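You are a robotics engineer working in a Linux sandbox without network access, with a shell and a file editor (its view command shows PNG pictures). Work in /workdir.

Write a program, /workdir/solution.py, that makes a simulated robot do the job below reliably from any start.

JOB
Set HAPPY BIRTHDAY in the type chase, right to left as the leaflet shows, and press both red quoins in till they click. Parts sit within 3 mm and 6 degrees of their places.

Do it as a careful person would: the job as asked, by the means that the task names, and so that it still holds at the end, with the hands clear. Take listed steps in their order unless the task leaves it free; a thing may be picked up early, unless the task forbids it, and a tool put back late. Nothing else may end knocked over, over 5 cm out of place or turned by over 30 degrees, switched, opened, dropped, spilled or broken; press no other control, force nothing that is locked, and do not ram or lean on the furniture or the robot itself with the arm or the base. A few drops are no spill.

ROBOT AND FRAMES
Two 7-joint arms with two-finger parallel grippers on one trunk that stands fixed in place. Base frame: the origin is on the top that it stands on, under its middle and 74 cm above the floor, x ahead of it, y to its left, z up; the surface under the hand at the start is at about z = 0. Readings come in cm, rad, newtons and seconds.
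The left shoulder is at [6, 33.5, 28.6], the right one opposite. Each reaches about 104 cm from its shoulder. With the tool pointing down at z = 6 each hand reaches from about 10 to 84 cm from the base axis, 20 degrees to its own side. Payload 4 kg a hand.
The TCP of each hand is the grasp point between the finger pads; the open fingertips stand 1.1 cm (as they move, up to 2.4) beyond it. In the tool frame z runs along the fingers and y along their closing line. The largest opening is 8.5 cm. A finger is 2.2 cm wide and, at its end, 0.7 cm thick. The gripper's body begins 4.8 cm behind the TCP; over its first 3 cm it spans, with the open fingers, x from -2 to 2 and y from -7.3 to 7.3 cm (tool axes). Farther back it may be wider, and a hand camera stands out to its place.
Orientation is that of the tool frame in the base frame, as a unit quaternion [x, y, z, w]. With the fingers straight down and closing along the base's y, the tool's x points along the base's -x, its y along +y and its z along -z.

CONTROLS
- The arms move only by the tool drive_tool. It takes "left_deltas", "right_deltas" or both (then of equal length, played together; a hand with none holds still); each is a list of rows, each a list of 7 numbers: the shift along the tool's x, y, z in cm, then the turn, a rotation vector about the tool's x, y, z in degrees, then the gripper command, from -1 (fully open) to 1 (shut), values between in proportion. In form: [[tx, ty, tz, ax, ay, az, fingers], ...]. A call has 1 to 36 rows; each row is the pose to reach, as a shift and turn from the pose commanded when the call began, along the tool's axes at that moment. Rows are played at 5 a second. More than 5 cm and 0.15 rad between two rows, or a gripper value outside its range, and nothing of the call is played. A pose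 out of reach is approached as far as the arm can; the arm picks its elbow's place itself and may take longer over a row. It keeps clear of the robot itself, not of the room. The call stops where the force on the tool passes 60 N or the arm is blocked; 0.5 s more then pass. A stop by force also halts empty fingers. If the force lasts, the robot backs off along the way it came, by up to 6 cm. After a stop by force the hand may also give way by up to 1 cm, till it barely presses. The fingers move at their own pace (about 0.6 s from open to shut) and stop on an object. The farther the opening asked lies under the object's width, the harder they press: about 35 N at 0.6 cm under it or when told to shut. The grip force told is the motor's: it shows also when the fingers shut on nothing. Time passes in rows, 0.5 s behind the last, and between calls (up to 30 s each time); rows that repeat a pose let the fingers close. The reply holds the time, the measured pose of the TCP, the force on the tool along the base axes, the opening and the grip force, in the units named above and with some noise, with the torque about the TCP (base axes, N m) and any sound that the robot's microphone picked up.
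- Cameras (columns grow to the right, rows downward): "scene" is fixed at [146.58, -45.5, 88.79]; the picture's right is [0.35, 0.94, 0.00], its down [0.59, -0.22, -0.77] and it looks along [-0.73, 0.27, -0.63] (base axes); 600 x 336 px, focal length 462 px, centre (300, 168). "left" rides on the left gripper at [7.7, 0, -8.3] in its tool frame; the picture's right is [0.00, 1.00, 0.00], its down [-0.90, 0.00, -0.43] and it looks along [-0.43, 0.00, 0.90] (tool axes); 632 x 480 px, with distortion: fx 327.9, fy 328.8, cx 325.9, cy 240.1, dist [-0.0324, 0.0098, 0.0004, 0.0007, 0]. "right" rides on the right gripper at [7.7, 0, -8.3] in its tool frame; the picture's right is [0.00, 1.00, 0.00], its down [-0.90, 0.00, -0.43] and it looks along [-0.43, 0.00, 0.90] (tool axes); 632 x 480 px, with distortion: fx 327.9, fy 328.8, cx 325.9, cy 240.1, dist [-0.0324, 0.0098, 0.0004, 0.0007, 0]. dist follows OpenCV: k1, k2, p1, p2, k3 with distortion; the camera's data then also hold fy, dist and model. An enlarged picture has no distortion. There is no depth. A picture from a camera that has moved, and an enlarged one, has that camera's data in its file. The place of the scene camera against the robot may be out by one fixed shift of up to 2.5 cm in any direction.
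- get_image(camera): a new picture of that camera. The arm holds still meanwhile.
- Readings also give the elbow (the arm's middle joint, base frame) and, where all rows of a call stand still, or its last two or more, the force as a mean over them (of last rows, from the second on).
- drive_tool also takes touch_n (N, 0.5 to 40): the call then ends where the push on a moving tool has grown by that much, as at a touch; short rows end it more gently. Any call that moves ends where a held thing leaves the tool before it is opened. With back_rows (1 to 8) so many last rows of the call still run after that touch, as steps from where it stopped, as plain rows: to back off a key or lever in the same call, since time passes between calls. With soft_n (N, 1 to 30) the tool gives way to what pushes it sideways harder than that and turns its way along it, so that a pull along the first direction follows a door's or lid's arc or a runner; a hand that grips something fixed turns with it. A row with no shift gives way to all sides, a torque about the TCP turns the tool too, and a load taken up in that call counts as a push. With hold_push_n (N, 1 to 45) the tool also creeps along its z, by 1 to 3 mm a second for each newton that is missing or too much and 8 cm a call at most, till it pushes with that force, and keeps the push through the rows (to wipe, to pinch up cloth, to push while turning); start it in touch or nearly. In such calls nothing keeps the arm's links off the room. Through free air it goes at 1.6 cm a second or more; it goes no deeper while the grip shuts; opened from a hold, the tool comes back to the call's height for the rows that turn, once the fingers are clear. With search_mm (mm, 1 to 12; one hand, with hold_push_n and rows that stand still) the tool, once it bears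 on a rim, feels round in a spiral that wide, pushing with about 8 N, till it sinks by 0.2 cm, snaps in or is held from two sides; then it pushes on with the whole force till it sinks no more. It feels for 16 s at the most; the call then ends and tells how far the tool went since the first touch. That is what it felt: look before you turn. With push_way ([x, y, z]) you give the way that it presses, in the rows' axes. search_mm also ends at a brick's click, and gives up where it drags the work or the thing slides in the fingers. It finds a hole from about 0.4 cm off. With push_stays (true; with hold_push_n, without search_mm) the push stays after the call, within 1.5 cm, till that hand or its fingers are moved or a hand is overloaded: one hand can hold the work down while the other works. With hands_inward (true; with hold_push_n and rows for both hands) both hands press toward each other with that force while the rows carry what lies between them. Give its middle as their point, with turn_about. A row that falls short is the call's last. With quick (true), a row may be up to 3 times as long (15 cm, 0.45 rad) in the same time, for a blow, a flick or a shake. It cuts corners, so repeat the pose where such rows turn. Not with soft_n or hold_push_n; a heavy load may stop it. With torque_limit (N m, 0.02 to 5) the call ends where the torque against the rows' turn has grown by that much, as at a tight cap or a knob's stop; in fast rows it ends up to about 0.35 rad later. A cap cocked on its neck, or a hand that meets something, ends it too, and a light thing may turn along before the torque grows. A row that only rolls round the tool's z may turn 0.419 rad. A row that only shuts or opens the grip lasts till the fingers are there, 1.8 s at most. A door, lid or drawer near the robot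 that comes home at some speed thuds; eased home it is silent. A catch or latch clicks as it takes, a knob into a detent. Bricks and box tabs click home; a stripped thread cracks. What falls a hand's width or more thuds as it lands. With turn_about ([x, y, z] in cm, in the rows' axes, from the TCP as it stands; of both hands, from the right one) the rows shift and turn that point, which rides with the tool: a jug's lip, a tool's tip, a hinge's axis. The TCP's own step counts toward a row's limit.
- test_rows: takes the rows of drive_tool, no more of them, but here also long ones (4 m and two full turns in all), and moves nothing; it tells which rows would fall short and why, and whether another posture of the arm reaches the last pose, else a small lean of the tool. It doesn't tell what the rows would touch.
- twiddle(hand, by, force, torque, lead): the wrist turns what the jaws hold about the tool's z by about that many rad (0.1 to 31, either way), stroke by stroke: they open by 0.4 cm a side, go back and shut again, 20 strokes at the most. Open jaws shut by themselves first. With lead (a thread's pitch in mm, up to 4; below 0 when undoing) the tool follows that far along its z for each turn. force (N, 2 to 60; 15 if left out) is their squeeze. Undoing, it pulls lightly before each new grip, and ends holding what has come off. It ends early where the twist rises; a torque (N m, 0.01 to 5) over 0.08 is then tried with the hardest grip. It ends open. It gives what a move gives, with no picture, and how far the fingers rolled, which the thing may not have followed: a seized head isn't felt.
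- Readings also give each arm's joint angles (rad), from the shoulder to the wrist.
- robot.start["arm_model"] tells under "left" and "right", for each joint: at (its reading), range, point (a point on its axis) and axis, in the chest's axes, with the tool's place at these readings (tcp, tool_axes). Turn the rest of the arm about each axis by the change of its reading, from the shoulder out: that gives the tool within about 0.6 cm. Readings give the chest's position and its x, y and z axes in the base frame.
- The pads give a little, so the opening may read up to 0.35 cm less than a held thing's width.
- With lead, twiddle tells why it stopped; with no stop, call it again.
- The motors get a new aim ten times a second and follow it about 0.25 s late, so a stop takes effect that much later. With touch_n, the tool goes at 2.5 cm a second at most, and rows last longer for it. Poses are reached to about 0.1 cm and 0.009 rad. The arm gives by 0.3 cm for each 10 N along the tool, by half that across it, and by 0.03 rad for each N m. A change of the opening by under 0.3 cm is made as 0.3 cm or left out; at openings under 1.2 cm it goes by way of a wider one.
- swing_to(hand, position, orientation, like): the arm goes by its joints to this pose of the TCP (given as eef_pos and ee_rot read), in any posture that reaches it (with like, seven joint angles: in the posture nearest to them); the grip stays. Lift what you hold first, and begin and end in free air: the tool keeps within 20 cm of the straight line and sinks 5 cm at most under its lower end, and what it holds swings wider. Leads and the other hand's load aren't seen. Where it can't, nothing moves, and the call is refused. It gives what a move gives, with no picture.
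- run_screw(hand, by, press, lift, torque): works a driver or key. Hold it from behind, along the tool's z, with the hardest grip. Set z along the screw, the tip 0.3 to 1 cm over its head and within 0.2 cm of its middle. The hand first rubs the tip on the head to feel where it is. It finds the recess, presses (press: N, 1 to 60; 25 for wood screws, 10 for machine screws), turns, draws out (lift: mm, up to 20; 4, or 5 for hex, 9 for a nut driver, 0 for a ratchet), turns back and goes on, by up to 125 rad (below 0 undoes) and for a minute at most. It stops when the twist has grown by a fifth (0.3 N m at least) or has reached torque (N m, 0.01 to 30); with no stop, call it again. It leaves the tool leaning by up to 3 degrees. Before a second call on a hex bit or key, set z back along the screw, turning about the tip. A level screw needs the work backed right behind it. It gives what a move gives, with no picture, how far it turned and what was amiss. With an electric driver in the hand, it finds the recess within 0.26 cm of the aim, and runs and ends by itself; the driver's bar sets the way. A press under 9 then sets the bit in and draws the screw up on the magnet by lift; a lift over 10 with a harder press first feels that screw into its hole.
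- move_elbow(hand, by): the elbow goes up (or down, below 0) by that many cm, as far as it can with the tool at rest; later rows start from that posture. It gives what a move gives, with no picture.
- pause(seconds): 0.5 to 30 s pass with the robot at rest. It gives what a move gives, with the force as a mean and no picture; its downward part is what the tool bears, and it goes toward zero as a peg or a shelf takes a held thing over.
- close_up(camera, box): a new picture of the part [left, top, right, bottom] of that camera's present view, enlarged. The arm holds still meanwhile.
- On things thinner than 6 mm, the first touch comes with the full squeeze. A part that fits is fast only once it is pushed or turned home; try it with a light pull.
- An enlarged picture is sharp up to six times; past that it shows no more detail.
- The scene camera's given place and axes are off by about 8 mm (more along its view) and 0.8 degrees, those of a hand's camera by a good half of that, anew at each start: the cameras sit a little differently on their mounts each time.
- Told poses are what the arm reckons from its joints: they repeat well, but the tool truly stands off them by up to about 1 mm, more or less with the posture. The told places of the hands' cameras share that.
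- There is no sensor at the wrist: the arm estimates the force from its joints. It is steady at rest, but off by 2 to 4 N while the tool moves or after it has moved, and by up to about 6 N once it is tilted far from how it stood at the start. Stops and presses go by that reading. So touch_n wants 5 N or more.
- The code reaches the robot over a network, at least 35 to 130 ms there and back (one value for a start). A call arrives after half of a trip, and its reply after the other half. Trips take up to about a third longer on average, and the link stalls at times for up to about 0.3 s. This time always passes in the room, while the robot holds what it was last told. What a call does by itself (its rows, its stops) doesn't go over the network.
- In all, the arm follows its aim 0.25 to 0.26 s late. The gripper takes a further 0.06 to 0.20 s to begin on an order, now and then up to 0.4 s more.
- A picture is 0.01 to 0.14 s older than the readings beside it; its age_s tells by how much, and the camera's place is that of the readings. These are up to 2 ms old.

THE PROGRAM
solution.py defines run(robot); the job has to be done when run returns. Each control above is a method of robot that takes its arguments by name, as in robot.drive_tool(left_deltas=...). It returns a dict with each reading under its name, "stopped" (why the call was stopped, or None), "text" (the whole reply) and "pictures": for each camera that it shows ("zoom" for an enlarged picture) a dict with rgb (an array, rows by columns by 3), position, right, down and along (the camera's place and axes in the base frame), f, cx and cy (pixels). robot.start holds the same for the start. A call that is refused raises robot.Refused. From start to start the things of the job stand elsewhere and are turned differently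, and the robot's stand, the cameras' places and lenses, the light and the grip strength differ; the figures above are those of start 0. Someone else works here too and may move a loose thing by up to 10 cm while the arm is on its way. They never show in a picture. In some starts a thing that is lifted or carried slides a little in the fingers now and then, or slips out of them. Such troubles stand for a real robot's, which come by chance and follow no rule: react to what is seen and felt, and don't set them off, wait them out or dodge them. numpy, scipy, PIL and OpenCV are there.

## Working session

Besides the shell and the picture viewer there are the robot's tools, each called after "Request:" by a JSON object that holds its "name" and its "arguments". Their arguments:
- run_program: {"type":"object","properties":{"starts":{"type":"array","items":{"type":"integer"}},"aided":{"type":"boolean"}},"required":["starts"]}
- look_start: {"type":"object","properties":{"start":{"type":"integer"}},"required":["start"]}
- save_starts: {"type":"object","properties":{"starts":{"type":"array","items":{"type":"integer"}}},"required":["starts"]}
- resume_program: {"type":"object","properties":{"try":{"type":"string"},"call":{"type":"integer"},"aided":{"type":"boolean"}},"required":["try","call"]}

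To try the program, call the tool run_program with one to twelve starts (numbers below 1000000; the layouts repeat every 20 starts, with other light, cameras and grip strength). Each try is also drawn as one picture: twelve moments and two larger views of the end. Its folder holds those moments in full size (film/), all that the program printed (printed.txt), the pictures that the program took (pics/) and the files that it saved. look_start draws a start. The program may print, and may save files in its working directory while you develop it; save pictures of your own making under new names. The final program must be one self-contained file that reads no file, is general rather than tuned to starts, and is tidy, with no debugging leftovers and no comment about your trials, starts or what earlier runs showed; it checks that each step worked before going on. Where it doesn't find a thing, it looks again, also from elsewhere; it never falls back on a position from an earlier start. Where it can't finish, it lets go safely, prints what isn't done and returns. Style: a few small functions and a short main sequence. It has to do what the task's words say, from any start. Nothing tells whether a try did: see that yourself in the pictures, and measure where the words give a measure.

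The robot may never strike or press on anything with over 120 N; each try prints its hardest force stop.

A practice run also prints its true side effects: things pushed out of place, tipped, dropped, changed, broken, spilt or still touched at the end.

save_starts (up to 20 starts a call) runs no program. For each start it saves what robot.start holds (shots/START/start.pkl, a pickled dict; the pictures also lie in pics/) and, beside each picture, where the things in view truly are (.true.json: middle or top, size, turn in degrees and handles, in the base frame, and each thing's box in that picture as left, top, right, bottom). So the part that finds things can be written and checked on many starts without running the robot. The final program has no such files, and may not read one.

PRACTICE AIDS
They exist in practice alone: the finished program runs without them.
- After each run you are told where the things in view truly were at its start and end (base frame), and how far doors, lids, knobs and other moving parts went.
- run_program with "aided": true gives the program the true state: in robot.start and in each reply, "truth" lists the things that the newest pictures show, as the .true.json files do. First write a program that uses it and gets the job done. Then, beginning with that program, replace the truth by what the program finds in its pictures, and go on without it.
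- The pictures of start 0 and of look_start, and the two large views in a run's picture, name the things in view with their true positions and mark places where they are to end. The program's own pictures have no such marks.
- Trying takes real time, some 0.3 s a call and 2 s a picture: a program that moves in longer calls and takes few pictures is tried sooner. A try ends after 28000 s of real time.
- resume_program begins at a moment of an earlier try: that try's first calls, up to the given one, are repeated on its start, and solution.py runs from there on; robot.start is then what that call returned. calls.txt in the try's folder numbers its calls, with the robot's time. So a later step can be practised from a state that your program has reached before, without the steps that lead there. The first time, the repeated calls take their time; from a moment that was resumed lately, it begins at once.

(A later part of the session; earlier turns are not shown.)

Request:
{"name": "run_program", "arguments": {"starts": [1,2,3,5,9,11,16,19], "aided": true}}

```text
start 1: the program ran to its end; ended at 672 s after 483 calls; force stops 0; side effects: none; picture: runs/018_start1/film.png
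truly, at the start (base frame, cm): wooden letter h block middle [52.3, 6.9, 1.2], turned 109.0 degrees; wooden letter a block middle [83.9, -0.9, 1.2], turned -59.0 degrees; wooden letter p block middle [28.3, 16.6, 1.2], turned 29.0 degrees; wooden letter p block middle [26.8, 8.3, 1.2], turned 175.0 degrees; wooden letter y block middle [65.5, 4.1, 1.2], turned -1.0 degrees; wooden letter b block middle [79.6, -18.2, 1.2], turned 57.0 degrees; wooden letter i block middle [28.3, -17.5, 1.2], turned -103.0 degrees; wooden letter r block middle [82.7, 5.9, 1.2], turned -55.0 degrees; wooden letter t block middle [38.5, 2.4, 1.2], turned -120.0 degrees; wooden letter h block middle [67.2, -15.0, 1.2], turned 74.0 degrees; wooden letter d block middle [30.4, -3.2, 1.2], turned -103.0 degrees; wooden letter a block middle [59.0, 9.0, 1.2], turned -90.0 degrees; wooden letter y block middle [34.9, -8.7, 1.2], turned -123.0 degrees; red quoin middle [55.4, -29.3, 1.0], turned 138.0 degrees; red quoin middle [73.4, -16.2, 1.0], turned 130.0 degrees; type leaflet middle [54.2, 25.6, 13.3], turned 12.0 degrees
truly, at the end (base frame, cm): wooden letter h block middle [59.7, -3.2, 2.0], turned 0.0 degrees; wooden letter a block middle [52.1, -8.8, 2.0], turned 0.0 degrees; wooden letter p block middle [54.3, -3.2, 2.0], turned 0.0 degrees; wooden letter p block middle [55.9, -3.2, 2.0], turned 0.0 degrees; wooden letter y block middle [50.1, -8.8, 2.0], turned 0.0 degrees; wooden letter b block middle [62.2, -8.8, 2.0], turned 0.0 degrees; wooden letter i block middle [60.9, -8.8, 2.0], turned 0.0 degrees; wooden letter r block middle [59.5, -8.8, 2.0], turned 0.0 degrees; wooden letter t block middle [57.7, -8.8, 2.0], turned 0.0 degrees; wooden letter h block middle [55.9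, -8.8, 2.0], turned 0.0 degrees; wooden letter d block middle [54.1, -8.8, 2.0], turned 0.0 degrees; wooden letter a block middle [57.8, -3.2, 2.0], turned 0.0 degrees; wooden letter y block middle [52.5, -3.2, 2.0], turned 0.0 degrees; red quoin middle [50.4, -3.2, 1.8], turned -180.0 degrees; red quoin middle [47.9, -8.8, 1.8], turned 0.0 degrees; type leaflet middle [54.2, 25.6, 13.3], turned 12.0 degrees
[ 483  671.7   556] END [6, 9] 2

start 2: the program ran to its end; ended at 648 s after 472 calls; force stops 0; side effects: none; picture: runs/018_start2/film.png
truly, at the start (base frame, cm): wooden letter h block middle [58.9, 6.0, 1.2], turned 38.0 degrees; wooden letter a block middle [63.6, 6.5, 1.2], turned -143.0 degrees; wooden letter p block middle [16.6, -13.5, 1.2], turned -157.0 degrees; wooden letter p block middle [63.8, -14.0, 1.2], turned -152.0 degrees; wooden letter y block middle [87.9, 4.0, 1.2], turned 8.0 degrees; wooden letter b block middle [94.2, 1.0, 1.2], turned 67.0 degrees; wooden letter i block middle [48.3, 1.2, 1.2], turned 85.0 degrees; wooden letter r block middle [57.6, -26.4, 1.2], turned 46.0 degrees; wooden letter t block middle [45.6, -19.3, 1.2], turned 44.0 degrees; wooden letter h block middle [40.8, -7.9, 1.2], turned 177.0 degrees; wooden letter d block middle [31.9, -10.9, 1.2], turned -106.0 degrees; wooden letter a block middle [45.9, -24.3, 1.2], turned 155.0 degrees; wooden letter y block middle [25.1, 0.0, 1.2], turned 147.0 degrees; red quoin middle [80.7, -4.7, 1.0], turned -165.0 degrees; red quoin middle [77.1, -14.4, 1.0], turned 148.0 degrees; type leaflet middle [62.2, 23.8, 13.3], turned -13.0 degrees
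truly, at the end (base frame, cm): wooden letter h block middle [55.9, -8.8, 2.0], turned 0.0 degrees; wooden letter a block middle [52.0, -8.8, 2.0], turned 0.0 degrees; wooden letter p block middle [54.3, -3.2, 2.0], turned 0.0 degrees; wooden letter p block middle [55.9, -3.2, 2.0], turned 0.0 degrees; wooden letter y block middle [50.0, -8.8, 2.0], turned 0.0 degrees; wooden letter b block middle [62.2, -8.8, 2.0], turned 0.0 degrees; wooden letter i block middle [60.8, -8.8, 2.0], turned 0.0 degrees; wooden letter r block middle [59.4, -8.8, 2.0], turned 0.0 degrees; wooden letter t block middle [57.7, -8.8, 2.0], turned 0.0 degrees; wooden letter h block middle [59.7, -3.2, 2.0], turned 0.0 degrees; wooden letter d block middle [54.0, -8.8, 2.0], turned 0.0 degrees; wooden letter a block middle [57.8, -3.2, 2.0], turned 0.0 degrees; wooden letter y block middle [52.4, -3.2, 2.0], turned 0.0 degrees; red quoin middle [50.4, -3.2, 1.8], turned -180.0 degrees; red quoin middle [47.9, -8.8, 1.8], turned 0.0 degrees; type leaflet middle [62.2, 23.8, 13.3], turned -13.0 degrees
[ 472  648.5   525] END [6, 9] 2

start 3: the program ran to its end; ended at 639 s after 430 calls; force stops 0; side effects: none; picture: runs/018_start3/film.png
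truly, at the start (base frame, cm): wooden letter h block middle [58.4, -18.9, 1.2], turned 74.0 degrees; wooden letter a block middle [75.2, -0.3, 1.2], turned -93.0 degrees; wooden letter p block middle [14.7, -13.3, 1.2], turned -142.0 degrees; wooden letter p block middle [41.4, -21.4, 1.2], turned -140.0 degrees; wooden letter y block middle [85.2, 3.2, 1.2], turned 116.0 degrees; wooden letter b block middle [56.6, -24.4, 1.2], turned -168.0 degrees; wooden letter i block middle [30.0, -14.3, 1.2], turned 2.0 degrees; wooden letter r block middle [50.9, -16.1, 1.2], turned -115.0 degrees; wooden letter t block middle [65.1, 3.5, 1.2], turned 91.0 degrees; wooden letter h block middle [73.3, -23.7, 1.2], turned 47.0 degrees; wooden letter d block middle [56.7, 3.2, 1.2], turned 78.0 degrees; wooden letter a block middle [41.7, 1.9, 1.2], turned -158.0 degrees; wooden letter y block middle [40.1, -11.5, 1.2], turned 123.0 degrees; red quoin middle [71.7, 3.9, 1.0], turned -124.0 degrees; red quoin middle [76.4, 7.2, 1.0], turned 161.0 degrees; type leaflet middle [46.6, 18.0, 13.3], turned 1.0 degrees
truly, at the end (base frame, cm): wooden letter h block middle [59.7, -3.3, 2.0], turned 0.0 degrees; wooden letter a block middle [52.1, -8.8, 2.0], turned 0.0 degrees; wooden letter p block middle [54.3, -3.2, 2.0], turned 0.0 degrees; wooden letter p block middle [55.9, -3.2, 2.0], turned 0.0 degrees; wooden letter y block middle [50.0, -8.8, 2.0], turned 0.0 degrees; wooden letter b block middle [62.2, -8.8, 2.0], turned 0.0 degrees; wooden letter i block middle [60.8, -8.8, 2.0], turned 180.0 degrees; wooden letter r block middle [59.4, -8.8, 2.0], turned 0.0 degrees; wooden letter t block middle [57.7, -8.8, 2.0], turned 0.0 degrees; wooden letter h block middle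 [55.9, -8.8, 2.0], turned 0.0 degrees; wooden letter d block middle [54.0, -8.8, 2.0], turned 0.0 degrees; wooden letter a block middle [57.8, -3.2, 2.0], turned 0.0 degrees; wooden letter y block middle [52.5, -3.2, 2.0], turned 0.0 degrees; red quoin middle [50.4, -3.2, 1.8], turned 0.0 degrees; red quoin middle [47.9, -8.8, 1.8], turned -180.0 degrees; type leaflet middle [46.6, 18.0, 13.3], turned 1.0 degrees
[ 430  639.3   556] END [6, 9] 2

start 5: the program ran to its end; ended at 712 s after 457 calls; force stops 0; side effects: none; picture: runs/018_start5/film.png
truly, at the start (base frame, cm): wooden letter h block middle [22.9, 19.4, 1.2], turned -144.0 degrees; wooden letter a block middle [41.6, -3.8, 1.2], turned 11.0 degrees; wooden letter p block middle [34.4, 13.5, 1.2], turned 10.0 degrees; wooden letter p block middle [38.4, 27.8, 1.2], turned -164.0 degrees; wooden letter y block middle [15.7, -7.5, 1.2], turned -60.0 degrees; wooden letter b block middle [42.2, -19.0, 1.2], turned 128.0 degrees; wooden letter i block middle [33.8, 35.7, 1.2], turned 55.0 degrees; wooden letter r block middle [11.9, -18.4, 1.2], turned 12.0 degrees; wooden letter t block middle [28.4, 32.3, 1.2], turned 168.0 degrees; wooden letter h block middle [34.6, -21.8, 1.2], turned 126.0 degrees; wooden letter d block middle [25.6, 11.8, 1.2], turned 153.0 degrees; wooden letter a block middle [29.7, 25.2, 1.2], turned -110.0 degrees; wooden letter y block middle [36.1, 8.6, 1.2], turned -50.0 degrees; red quoin middle [27.8, -28.6, 1.0], turned 178.0 degrees; red quoin middle [23.3, -37.0, 1.0], turned -105.0 degrees; type leaflet middle [58.6, -6.1, 13.3], turned -86.0 degrees
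truly, at the end (base frame, cm): wooden letter h block middle [31.8, -9.7, 2.0], turned -90.0 degrees; wooden letter a block middle [26.2, -2.1, 2.0], turned -90.0 degrees; wooden letter p block middle [31.8, -5.9, 2.0], turned -90.0 degrees; wooden letter p block middle [31.8, -4.3, 2.0], turned -90.0 degrees; wooden letter y block middle [26.2, -0.1, 2.0], turned -90.0 degrees; wooden letter b block middle [26.2, -12.2, 2.0], turned -90.0 degrees; wooden letter i block middle [26.2, -10.9, 2.0], turned -90.0 degrees; wooden letter r block middle [26.2, -9.5, 2.0], turned -90.0 degrees; wooden letter t block middle [26.2, -7.7, 2.0], turned -90.0 degrees; wooden letter h block middle [26.2, -5.9, 2.0], turned -90.0 degrees; wooden letter d block middle [26.2, -4.1, 2.0], turned -90.0 degrees; wooden letter a block middle [31.8, -7.8, 2.0], turned -90.0 degrees; wooden letter y block middle [31.8, -2.4, 2.0], turned -90.0 degrees; red quoin middle [31.8, -0.4, 1.8], turned -90.0 degrees; red quoin middle [26.2, 2.1, 1.8], turned 90.0 degrees
[ 457  711.8   569] END [6, 9] 2

start 9: the program ran to its end; ended at 590 s after 437 calls; force stops 0; side effects: none; picture: runs/018_start9/film.png
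truly, at the start (base frame, cm): wooden letter h block middle [39.3, -8.9, 1.2], turned -18.0 degrees; wooden letter a block middle [40.6, -17.7, 1.2], turned -18.0 degrees; wooden letter p block middle [57.8, -22.8, 1.2], turned 49.0 degrees; wooden letter p block middle [52.1, -21.3, 1.2], turned 162.0 degrees; wooden letter y block middle [39.9, -0.5, 1.2], turned 132.0 degrees; wooden letter b block middle [71.9, 2.5, 1.2], turned -161.0 degrees; wooden letter i block middle [18.5, -14.2, 1.2], turned 109.0 degrees; wooden letter r block middle [86.1, -5.9, 1.2], turned 16.0 degrees; wooden letter t block middle [22.8, -0.5, 1.2], turned -62.0 degrees; wooden letter h block middle [87.8, -21.6, 1.2], turned -109.0 degrees; wooden letter d block middle [34.7, -10.3, 1.2], turned 125.0 degrees; wooden letter a block middle [34.4, 2.5, 1.2], turned -85.0 degrees; wooden letter y block middle [32.6, -16.9, 1.2], turned -29.0 degrees; red quoin middle [63.9, -15.0, 1.0], turned -71.0 degrees; red quoin middle [79.6, -1.9, 1.0], turned 144.0 degrees; type leaflet middle [42.8, 21.1, 13.3], turned 7.0 degrees
truly, at the end (base frame, cm): wooden letter h block middle [59.7, -3.2, 2.0], turned 0.0 degrees; wooden letter a block middle [57.8, -3.2, 2.0], turned 0.0 degrees; wooden letter p block middle [54.3, -3.2, 2.0], turned 0.0 degrees; wooden letter p block middle [55.9, -3.2, 2.0], turned 0.0 degrees; wooden letter y block middle [50.0, -8.8, 2.0], turned 0.0 degrees; wooden letter b block middle [62.2, -8.8, 2.0], turned 0.0 degrees; wooden letter i block middle [60.8, -8.8, 2.0], turned 0.0 degrees; wooden letter r block middle [59.5, -8.8, 2.0], turned 0.0 degrees; wooden letter t block middle [57.7, -8.8, 2.0], turned 0.0 degrees; wooden letter h block middle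 [55.9, -8.8, 2.0], turned 0.0 degrees; wooden letter d block middle [54.0, -8.8, 2.0], turned 0.0 degrees; wooden letter a block middle [52.1, -8.8, 2.0], turned 0.0 degrees; wooden letter y block middle [52.5, -3.2, 2.0], turned 0.0 degrees; red quoin middle [50.4, -3.2, 1.8], turned 0.0 degrees; red quoin middle [47.9, -8.8, 1.8], turned 180.0 degrees; type leaflet middle [42.8, 21.1, 13.3], turned 7.0 degrees
[ 437  589.5   483] END [6, 9] 2

start 11: the program ran to its end; ended at 667 s after 455 calls; force stops 0; side effects: none; picture: runs/018_start11/film.png
truly, at the start (base frame, cm): wooden letter h block middle [20.9, -11.5, 1.2], turned 158.0 degrees; wooden letter a block middle [42.2, -29.6, 1.2], turned -171.0 degrees; wooden letter p block middle [22.0, 12.9, 1.2], turned -76.0 degrees; wooden letter p block middle [39.2, 21.8, 1.2], turned -158.0 degrees; wooden letter y block middle [15.8, -24.0, 1.2], turned -87.0 degrees; wooden letter b block middle [31.1, -42.8, 1.2], turned 153.0 degrees; wooden letter i block middle [35.6, 29.0, 1.2], turned -104.0 degrees; wooden letter r block middle [32.0, -21.1, 1.2], turned 74.0 degrees; wooden letter t block middle [28.2, 13.7, 1.2], turned 19.0 degrees; wooden letter h block middle [13.9, -5.2, 1.2], turned 133.0 degrees; wooden letter d block middle [18.9, -1.4, 1.2], turned 130.0 degrees; wooden letter a block middle [12.0, 5.4, 1.2], turned -141.0 degrees; wooden letter y block middle [25.3, 34.6, 1.2], turned 91.0 degrees; red quoin middle [36.5, -24.1, 1.0], turned 128.0 degrees; red quoin middle [17.5, -30.3, 1.0], turned 9.0 degrees; type leaflet middle [56.7, 0.9, 13.3], turned -78.0 degrees
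truly, at the end (base frame, cm): wooden letter h block middle [26.2, -5.9, 2.0], turned -90.0 degrees; wooden letter a block middle [26.2, -2.1, 2.0], turned -90.0 degrees; wooden letter p block middle [31.8, -5.9, 2.0], turned -90.0 degrees; wooden letter p block middle [31.8, -4.3, 2.0], turned -90.0 degrees; wooden letter y block middle [31.8, -2.4, 2.0], turned -90.0 degrees; wooden letter b block middle [26.2, -12.2, 2.0], turned -90.0 degrees; wooden letter i block middle [26.2, -10.9, 2.0], turned -90.0 degrees; wooden letter r block middle [26.2, -9.5, 2.0], turned -90.0 degrees; wooden letter t block middle [26.2, -7.7, 2.0], turned -90.0 degrees; wooden letter h block middle [31.8, -9.7, 2.0], turned -90.0 degrees; wooden letter d block middle [26.2, -4.0, 2.0], turned -90.0 degrees; wooden letter a block middle [31.8, -7.8, 2.0], turned -90.0 degrees; wooden letter y block middle [26.2, 0.0, 2.0], turned -91.0 degrees; red quoin middle [31.8, -0.4, 1.8], turned -90.0 degrees; red quoin middle [26.2, 2.1, 1.8], turned -90.0 degrees
[ 455  667.2   520] END [6, 9] 2

start 16: the program ran to its end; ended at 1560 s after 911 calls; force stops 0; side effects: none; picture: runs/018_start16/film.png
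truly, at the start (base frame, cm): wooden letter h block middle [39.5, -11.7, 1.2], turned 173.0 degrees; wooden letter a block middle [28.5, -21.2, 1.2], turned 36.0 degrees; wooden letter p block middle [12.0, 24.6, 1.2], turned 119.0 degrees; wooden letter p block middle [17.5, -7.7, 1.2], turned -42.0 degrees; wooden letter y block middle [49.3, -23.5, 1.2], turned -175.0 degrees; wooden letter i block middle [28.3, 31.5, 1.2], turned 117.0 degrees; wooden letter r block middle [27.5, -31.7, 1.2], turned -56.0 degrees; wooden letter t block middle [29.6, 25.1, 1.2], turned -168.0 degrees; wooden letter h block middle [14.6, -31.2, 1.2], turned -57.0 degrees; wooden letter d block middle [19.2, 13.2, 1.2], turned -16.0 degrees; wooden letter a block middle [20.6, 20.1, 1.2], turned -116.0 degrees; wooden letter y block middle [32.5, 13.8, 1.2], turned 142.0 degrees; red quoin middle [27.7, -13.3, 1.0], turned 61.0 degrees; red quoin middle [9.5, -22.1, 1.0], turned 57.0 degrees; type leaflet middle [57.4, 4.1, 13.3], turned -83.0 degrees; wooden letter e block middle [23.1, -17.3, 1.2], turned -88.0 degrees
truly, at the end (base frame, cm): wooden letter h block middle [31.8, -4.7, 2.0], turned -90.0 degrees; wooden letter a block middle [28.5, -21.2, 1.2], turned 36.0 degrees; wooden letter p block middle [12.0, 24.6, 1.2], turned 119.0 degrees; wooden letter p block middle [31.8, -0.9, 2.0], turned -90.0 degrees; wooden letter y block middle [49.3, -23.5, 1.2], turned -175.0 degrees; wooden letter i block middle [28.3, 31.5, 1.2], turned 117.0 degrees; wooden letter r block middle [27.5, -31.7, 1.2], turned -56.0 degrees; wooden letter t block middle [29.6, 25.1, 1.2], turned -168.0 degrees; wooden letter h block middle [14.6, -31.2, 1.2], turned -57.0 degrees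; wooden letter d block middle [19.2, 13.2, 1.2], turned -16.0 degrees; wooden letter a block middle [31.8, -2.8, 2.0], turned -90.0 degrees; wooden letter y block middle [32.5, 13.8, 1.2], turned 142.0 degrees; red quoin middle [27.7, -13.3, 1.0], turned 61.0 degrees; red quoin middle [9.5, -22.1, 1.0], turned 57.0 degrees
[ 217  326.7   245] TROUBLE no P was found [62.01 52.44 19.74]
[ 318  503.0   356] TROUBLE no P was found [62.   52.48 19.67]
[ 416  676.3   465] TROUBLE no P was found [61.95 52.38 19.83]
[ 514  851.4   570] TROUBLE no P was found [62.   52.44 19.67]
[ 609 1021.5   671] TROUBLE no P was found [62.01 52.43 19.75]
[ 707 1200.3   782] TROUBLE no P was found [62.05 52.31 19.8 ]
[ 810 1385.2   894] TROUBLE no P was found [62.04 52.44 19.69]
[ 911 1560.2  1004] TROUBLE no P was found [61.97 52.53 19.78]
Not done: no P was found
[ 911 1560.2  1004] END [3, 0] 0

start 19: the program ran to its end; ended at 622 s after 450 calls; force stops 0; side effects: none; picture: runs/018_start19/film.png
truly, at the start (base frame, cm): wooden letter h block middle [56.3, -3.1, 1.2], turned 24.0 degrees; wooden letter a block middle [43.2, -3.2, 1.2], turned 160.0 degrees; wooden letter p block middle [79.4, 4.2, 1.2], turned -88.0 degrees; wooden letter p block middle [66.6, -10.3, 1.2], turned -57.0 degrees; wooden letter y block middle [49.6, 21.5, 1.2], turned 97.0 degrees; wooden letter b block middle [40.3, 7.2, 1.2], turned 64.0 degrees; wooden letter i block middle [61.5, -3.6, 1.2], turned -169.0 degrees; wooden letter r block middle [33.0, -6.5, 1.2], turned -125.0 degrees; wooden letter t block middle [73.5, 4.4, 1.2], turned 52.0 degrees; wooden letter h block middle [27.7, -2.4, 1.2], turned 135.0 degrees; wooden letter d block middle [73.5, 18.0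, 1.2], turned -69.0 degrees; wooden letter a block middle [66.0, 26.4, 1.2], turned 39.0 degrees; wooden letter y block middle [78.3, -7.7, 1.2], turned 88.0 degrees; red quoin middle [38.9, 1.9, 1.0], turned -154.0 degrees; red quoin middle [42.0, 15.9, 1.0], turned 34.0 degrees; wooden letter e block middle [37.7, 11.9, 1.2], turned -178.0 degrees
truly, at the end (base frame, cm): wooden letter h block middle [50.3, 3.2, 2.0], turned -180.0 degrees; wooden letter a block middle [57.9, 8.8, 2.0], turned -180.0 degrees; wooden letter p block middle [55.7, 3.2, 2.0], turned 180.0 degrees; wooden letter p block middle [54.1, 3.2, 2.0], turned 180.0 degrees; wooden letter y block middle [57.5, 3.2, 2.0], turned -180.0 degrees; wooden letter b block middle [47.8, 8.8, 2.0], turned -180.0 degrees; wooden letter i block middle [49.2, 8.8, 2.0], turned 0.0 degrees; wooden letter r block middle [50.5, 8.8, 2.0], turned -180.0 degrees; wooden letter t block middle [52.3, 8.8, 2.0], turned -180.0 degrees; wooden letter h block middle [54.1, 8.8, 2.0], turned -180.0 degrees; wooden letter d block middle [56.0, 8.8, 2.0], turned -180.0 degrees; wooden letter a block middle [52.2, 3.2, 2.0], turned 180.0 degrees; wooden letter y block middle [60.0, 8.8, 2.0], turned -180.0 degrees; red quoin middle [59.6, 3.2, 1.8], turned 180.0 degrees; red quoin middle [62.1, 8.8, 1.8], turned 180.0 degrees; type leaflet middle [58.8, -24.8, 13.3], turned 180.0 degrees
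[ 450  622.0   517] END [6, 9] 2
```

```bash
cd /workdir
dev/lg 018_start16 all | grep -v "drive" | awk '$2<225' | sed -n '1,3p;/bring  0/,$p' | grep -v "measure_chase\|lower_into\|verify\|set_part" | tail -75 | cut -c1-190; dev/lg 018_start16 | sed -n 2p; grep "< survey" runs/018_start16/log.txt
```

```text
[ 167  235.3   188]     swing l [ 14.92 -22.53  26.5 ] err [-0.01 -0.01  0.02] q [ 1.29  0.64 -0.04  1.09 -0.15  1.41  0.97] gap 8.52 F [-1.2  0.2 -1. ]
[ 168  235.3   188]   REFUSED swing_to left [  2.   -27.58  19.75] it found no way there; nothing moved
[ 168  235.3   188]     swing l [ 14.92 -22.53  26.5 ] err [-0.01 -0.01  0.02] q [ 1.29  0.64 -0.04  1.09 -0.15  1.41  0.97] gap 8.52 F [-1.2  0.2 -1. ]
[ 169  238.6   190]     swing l [  6.27 -20.61  17.7 ] err [-0.02  0.01  0.06] q [ 1.42  0.46  0.03  1.82 -0.56  0.58  1.13] gap 8.52 F [-0.1 -0.2 -0.8]
[ 170  238.6   191] > aim_camera  [ 62. -28.] 28
[ 171  238.6   191]   REFUSED swing_to left [ 53.47 -28.    17.7 ] it found no way there; nothing moved
[ 171  238.6   191]     swing l [  6.27 -20.61  17.7 ] err [-0.02  0.01  0.06] q [ 1.42  0.46  0.03  1.82 -0.56  0.58  1.13] gap 8.52 F [-0.1 -0.2 -0.8]
[ 172  238.6   192]   REFUSED swing_to left [ 26.21 -30.49  19.04] it found no way there; nothing moved
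[ 172  238.6   192]     swing l [  6.27 -20.61  17.7 ] err [-0.02  0.01  0.06] q [ 1.42  0.46  0.03  1.82 -0.56  0.58  1.13] gap 8.52 F [-0.1 -0.2 -0.8]
[ 173  244.1   194]     swing l [38. 28. 44.] err [-0.01  0.09 -0.01] q [ 0.32  0.02  0.18  1.41 -0.01  1.71  2.6 ] gap 8.52 F [ 0.3  0.7 -1.5]
[ 174  246.6   196]     swing r [ 62.36 -28.21  19.75] err [-0.   -0.05 -0.04] q [ 0.07  0.7  -0.02  1.21  0.02  1.24  2.52] gap 8.52 F [-0.6 -0.9 -0.8]
[ 175  246.6   196] > aim_camera  [62. 32.] 28
[ 176  249.2   198]     swing r [ 38. -28.  44.] err [-0.03  0.    0.  ] q [ 0.11  0.03 -0.04  1.41 -0.    1.71  2.59] gap 8.52 F [ 0.6 -0.2 -0.8]
[ 177  252.0   199]     swing l [62.   40.53 17.7 ] err [ 0.01  0.07 -0.1 ] q [-0.38  0.82 -0.03  1.13 -0.41  1.37  2.04] gap 8.52 F [-0.2  1.  -1.5]
[ 178  252.0   200] > aim_camera  [ 22. -48.] 28
[ 179  254.1   201]     swing l [62.74 40.97 34.31] err [-0.   -0.01  0.06] q [-0.4   0.52 -0.06  1.14 -0.39  1.36  2.03] gap 8.52 F [-1.6  1.6 -1.8]
[ 180  254.1   202]   REFUSED swing_to left [ 18.35 -34.54  38.58] it found no way there; nothing moved
[ 180  254.1   202]     swing l [62.74 40.97 34.31] err [-0.   -0.01  0.06] q [-0.4   0.52 -0.06  1.14 -0.39  1.36  2.03] gap 8.52 F [-1.6  1.6 -1.8]
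[ 181  257.6   203]     swing l [ 52.28 -16.66  29.66] err [-0.06 -0.02 -0.02] q [ 0.61  0.74 -0.08  0.9  -0.35  1.26  1.51] gap 8.52 F [-1.2  0.2  1. ]
[ 182  257.6   203]   REFUSED swing_to left [ 26.27 -40.61  17.7 ] it found no way there; nothing moved
[ 182  257.6   203]     swing l [ 52.28 -16.66  29.66] err [-0.06 -0.02 -0.02] q [ 0.61  0.74 -0.08  0.9  -0.35  1.26  1.51] gap 8.52 F [-1.2  0.2  1. ]
[ 183  262.7   206]     swing l [ 22.   -39.47  17.7 ] err [-0.03 -0.   -0.07] q [ 1.29  0.85 -0.02  1.07 -0.15  0.79  0.36] gap 8.52 F [-0.3  0.7 -1.1]
[ 184  262.7   207] > aim_camera  [ 42. -48.] 28
[ 185  265.2   208]     swing l [ 37.73 -40.61  17.7 ] err [0.05 0.03 0.02] q [ 1.18  1.02 -0.01  0.72  0.08  0.96 -0.17] gap 8.52 F [ 0.5  1.  -0.7]
[ 186  265.2   209] > aim_camera  [22. 52.] 28
[ 187  269.1   211]     swing l [52.64 13.55 31.33] err [-0.01  0.05 -0.01] q [ 0.42  0.32  0.01  1.48  0.03  1.12 -0.96] gap 8.52 F [-0.3 -0.4 -2. ]
[ 188  273.0   213]     swing l [22.36 51.79 19.75] err [0.01 0.04 0.07] q [-0.67  0.01  0.2   2.24 -0.    0.89 -1.75] gap 8.52 F [-1.1  1.   1.3]
[ 189  273.0   214] > aim_camera  [42. 52.] 28
[ 190  275.4   215]     swing l [42.21 51.64 19.75] err [ 0.07 -0.03 -0.03] q [-0.45  0.35  0.03  1.8  -0.02  0.99 -1.6 ] gap 8.52 F [-1.4  2.3  0.2]
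[ 191  275.4   215] > aim_camera  [  2. -48.] 28
[ 192  278.3   217]     swing l [59.34 15.31 31.79] err [-0.02 -0.02 -0.03] q [ 0.3   0.52  0.04  1.14 -0.1   1.36 -2.07] gap 8.52 F [-1.9 -0.1 -2. ]
[ 193  278.3   217]   REFUSED swing_to left [  4.57 -43.55  19.03] it found no way there; nothing moved
[ 193  278.3   217]     swing l [59.34 15.31 31.79] err [-0.02 -0.02 -0.03] q [ 0.3   0.52  0.04  1.14 -0.1   1.36 -2.07] gap 8.52 F [-1.9 -0.1 -2. ]
[ 194  282.0   219]     swing l [ 42.52 -19.54  26.74] err [-0.03  0.    0.06] q [ 0.95  0.62 -0.01  1.15 -0.01  1.09 -1.09] gap 8.52 F [-0.8  1.1 -2.2]
[ 195  282.0   219]   REFUSED swing_to left [  2.   -39.47  17.7 ] it found no way there; nothing moved
[ 195  282.0   219]     swing l [ 42.52 -19.54  26.74] err [-0.03  0.    0.06] q [ 0.95  0.62 -0.01  1.15 -0.01  1.09 -1.09] gap 8.52 F [-0.8  1.1 -2.2]
[ 196  282.0   219]   REFUSED swing_to left [  6.27 -40.61  17.7 ] it found no way there; nothing moved
[ 196  282.0   219]     swing l [ 42.52 -19.54  26.74] err [-0.03  0.    0.06] q [ 0.95  0.62 -0.01  1.15 -0.01  1.09 -1.09] gap 8.52 F [-0.8  1.1 -2.2]
[ 197  282.0   219]   REFUSED swing_to left [ 25.85 -31.95  24.56] it found no way there; nothing moved
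[ 197  282.0   219]     swing l [ 42.52 -19.54  26.74] err [-0.03  0.    0.06] q [ 0.95  0.62 -0.01  1.15 -0.01  1.09 -1.09] gap 8.52 F [-0.8  1.1 -2.2]
[ 198  282.0   220]   REFUSED swing_to left [  9.47 -35.06  12.32] it found no way there; nothing moved
[ 198  282.0   220]     swing l [ 42.52 -19.54  26.74] err [-0.03  0.    0.06] q [ 0.95  0.62 -0.01  1.15 -0.01  1.09 -1.09] gap 8.52 F [-0.8  1.1 -2.2]
[ 199  285.8   221]     swing l [ 44.9  -33.72  25.44] err [-0.02  0.04  0.01] q [ 1.12  0.68  0.03  1.42  0.68  0.22 -0.92] gap 8.52 F [-1.2  2.4 -3.3]
[ 200  285.8   221]   REFUSED swing_to left [  9.47 -35.06  12.32] it found no way there; nothing moved
[ 200  285.8   221]     swing l [ 44.9  -33.72  25.44] err [-0.02  0.04  0.01] q [ 1.12  0.68  0.03  1.42  0.68  0.22 -0.92] gap 8.52 F [-1.2  2.4 -3.3]
[ 201  285.8   221]   REFUSED swing_to left [  2.   -33.05  12.32] it found no way there; nothing moved
[ 201  285.8   221]     swing l [ 44.9  -33.72  25.44] err [-0.02  0.04  0.01] q [ 1.12  0.68  0.03  1.42  0.68  0.22 -0.92] gap 8.52 F [-1.2  2.4 -3.3]
[ 202  285.8   222]   REFUSED swing_to left [ 19.03 -37.64  19.2 ] it found no way there; nothing moved
[ 202  285.8   222]     swing l [ 44.9  -33.72  25.44] err [-0.02  0.04  0.01] q [ 1.12  0.68  0.03  1.42  0.68  0.22 -0.92] gap 8.52 F [-1.2  2.4 -3.3]
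[ 203  297.0   227]     swing l [38. 28. 44.] err [ 0.   -0.    0.01] q [ 0.17  0.03  0.02  1.4  -0.    1.71  2.59] gap 8.52 F [ 1.3  0.2 -0.2]
[ 204  303.7   230]     swing r [  6.45 -50.57  19.03] err [-0.01 -0.   -0.04] q [-0.94  0.02  0.29  2.33  0.21  1.03  0.57] gap 8.52 F [ 0.6 -1.8 -0.6]
[ 205  303.7   231] > aim_camera  [ 62. -48.] 28
[ 206  306.2   232]     swing r [ 36.16 -52.77  25.26] err [0.04 0.03 0.01] q [-0.36  0.27  0.14  1.75  0.11  1.25  0.41] gap 8.52 F [-0.4 -1.4 -0.4]
[ 207  308.5   233]     swing r [ 61.58 -48.    19.75] err [ 0.04  0.05 -0.04] q [-0.25  0.72  0.03  1.16 -0.01  1.26  0.28] gap 8.52 F [-1.1 -0.8 -1.2]
[ 208  308.5   235] > aim_camera  [ 2. 52.] 28
[ 209  310.4   236]     swing r [ 52.75 -45.67  35.8 ] err [-0.04 -0.03  0.05] q [-0.26  0.41  0.02  1.17 -0.01  1.56  0.28] gap 8.52 F [ 0.5 -0.1 -1.5]
[ 210  310.4   236]   REFUSED swing_to right [ 6.24 44.38 41.  ] it found no way there; nothing moved
[ 210  310.4   236]     swing r [ 52.75 -45.67  35.8 ] err [-0.04 -0.03  0.05] q [-0.26  0.41  0.02  1.17 -0.01  1.56  0.28] gap 8.52 F [ 0.5 -0.1 -1.5]
[ 211  313.8   237]     swing r [54.88  6.02 29.24] err [-0.02  0.01 -0.02] q [ 0.68  0.62 -0.01  1.06  0.03  1.24  0.09] gap 8.52 F [-0.4 -0.5  0.2]
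[ 212  313.8   238]   REFUSED swing_to right [ 2.   43.47 17.7 ] it found no way there; nothing moved
[ 212  313.8   238]     swing r [54.88  6.02 29.24] err [-0.02  0.01 -0.02] q [ 0.68  0.62 -0.01  1.06  0.03  1.24  0.09] gap 8.52 F [-0.4 -0.5  0.2]
[ 213  319.5   240]     swing r [14.94 44.53 12.32] err [-0.04  0.    0.03] q [ 1.13  1.35 -0.05  0.42 -0.87  1.36  1.66] gap 8.52 F [ 0.9 -1.6 -0.5]
[ 214  319.5   241] > aim_camera  [62. 52.] 28
[ 215  323.9   243]     swing r [ 38. -28.  44.] err [0.   0.   0.01] q [ 0.22  0.03  0.07  1.41 -0.    1.71  2.59] gap 8.52 F [ 0.4 -0.2 -0.5]
[ 216  326.7   245]     swing l [62.   52.42 19.75] err [ 0.01  0.02 -0.01] q [-0.34  0.76 -0.02  1.08  0.01  1.3   1.9 ] gap 8.52 F [-0.5  1.5 -0.5]
[ 217  326.7   245] TROUBLE no P was found [62.01 52.44 19.74]
[ 217  326.7   245] > back_off  [31.87  0.65  4.71]
[ 218  327.7   246] > aim_camera  [62.01 52.44 19.74] 28
[ 219  328.6   246]     swing l [62.01 52.86 19.75] err [0.01 0.05 0.03] q [-0.35  0.76 -0.02  1.07  0.01  1.31  1.91] gap 8.52 F [-0.5 -1.3 -0.7]
[ 220  328.6   247] > aim_camera  [ 30.81 -64.04   0.  ] 28
[ 221  330.6   248]     swing l [53.33 49.96 36.42] err [-0.02 -0.01  0.01] q [-0.37  0.47 -0.04  1.07  0.02  1.61  1.91] gap 8.52 F [ 0.3  0.7 -1.5]
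[ 222  330.6   249]   REFUSED swing_to left [ 31.2  -50.01  38.24] it found no way there; nothing moved
[ 222  330.6   249]     swing l [53.33 49.96 36.42] err [-0.02 -0.01  0.01] q [-0.37  0.47 -0.04  1.07  0.02  1.61  1.91] gap 8.52 F [ 0.3  0.7 -1.5]
[ 223  333.4   250]     swing l [38. 28. 44.] err [-0.05  0.01  0.03] q [ 0.06  0.03 -0.1   1.4   0.01  1.71  2.58] gap 8.52 F [-0.1  2.8 -0.1]
[ 224  337.1   252]     swing r [ 30.81 -58.9   19.03] err [-0.04 -0.01  0.01] q [-0.55  0.16  0.05  2.16  0.38  0.68  1.89] gap 8.52 F [ 1.3 -1.2 -1.1]
[  10   12.3    10] < survey None chase [29.    0.    4.75] leaflet [57.5   4.5   4.82] table [ -7.5 -64.5] [77.5 65. ] [ 39.81 -11.48] [ 49.56 -23.48] [29.83 25.74] [32.58 14.24] [  9.65 -22.01] [ 13.65 -26.51] [ 14.9  
[  10   12.3    10] < survey None chase [29.    0.    4.75] leaflet [57.5   4.5   4.82] table [ -7.5 -64.5] [77.5 65. ] [ 39.81 -11.48] [ 49.56 -23.48] [29.83 25.74] [32.58 14.24] [  9.65 -22.01] [ 13.65 -26.51] [ 14.9  -30.76] [17.65 -7.51] [19.4  12.99] [20.9  19.99] [ 23.15 -17.26] [ 27.4  -31.51] [ 27.9  -13.26] [ 28.65 -21.01] [12.08 24.97] [22.83 29.22] [28.33 31.97]
```

```bash
cd /workdir && wc -l src/*.py && cat build.sh && cat dev/lg
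```

```text
   96 src/a_head.py
  155 src/b_view.py
  127 src/c_find.py
  197 src/d_arm.py
  161 src/e_move.py
  277 src/f_job.py
   97 src/z_debug.py
 1110 total
#!/bin/bash
# build.sh [final]
cd /workdir
cat src/[a-y]_*.py > dev/sol.py
if [ "$1" = final ]; then cp dev/sol.py solution.py; else cat dev/sol.py src/z_debug.py $1 > solution.py; fi
python3 -m py_compile solution.py && wc -l solution.py
#!/bin/bash
# lg RUN [all]: filtered log
f=$(ls /workdir/runs/$1*/log.txt /workdir/runs/$1*/*/log.txt 2>/dev/null | head -1)
if [ -n "$2" ]; then cut -c1-220 $f; else grep -v "  drive \|  swing \|read_block" $f | cut -c1-220; fi
```

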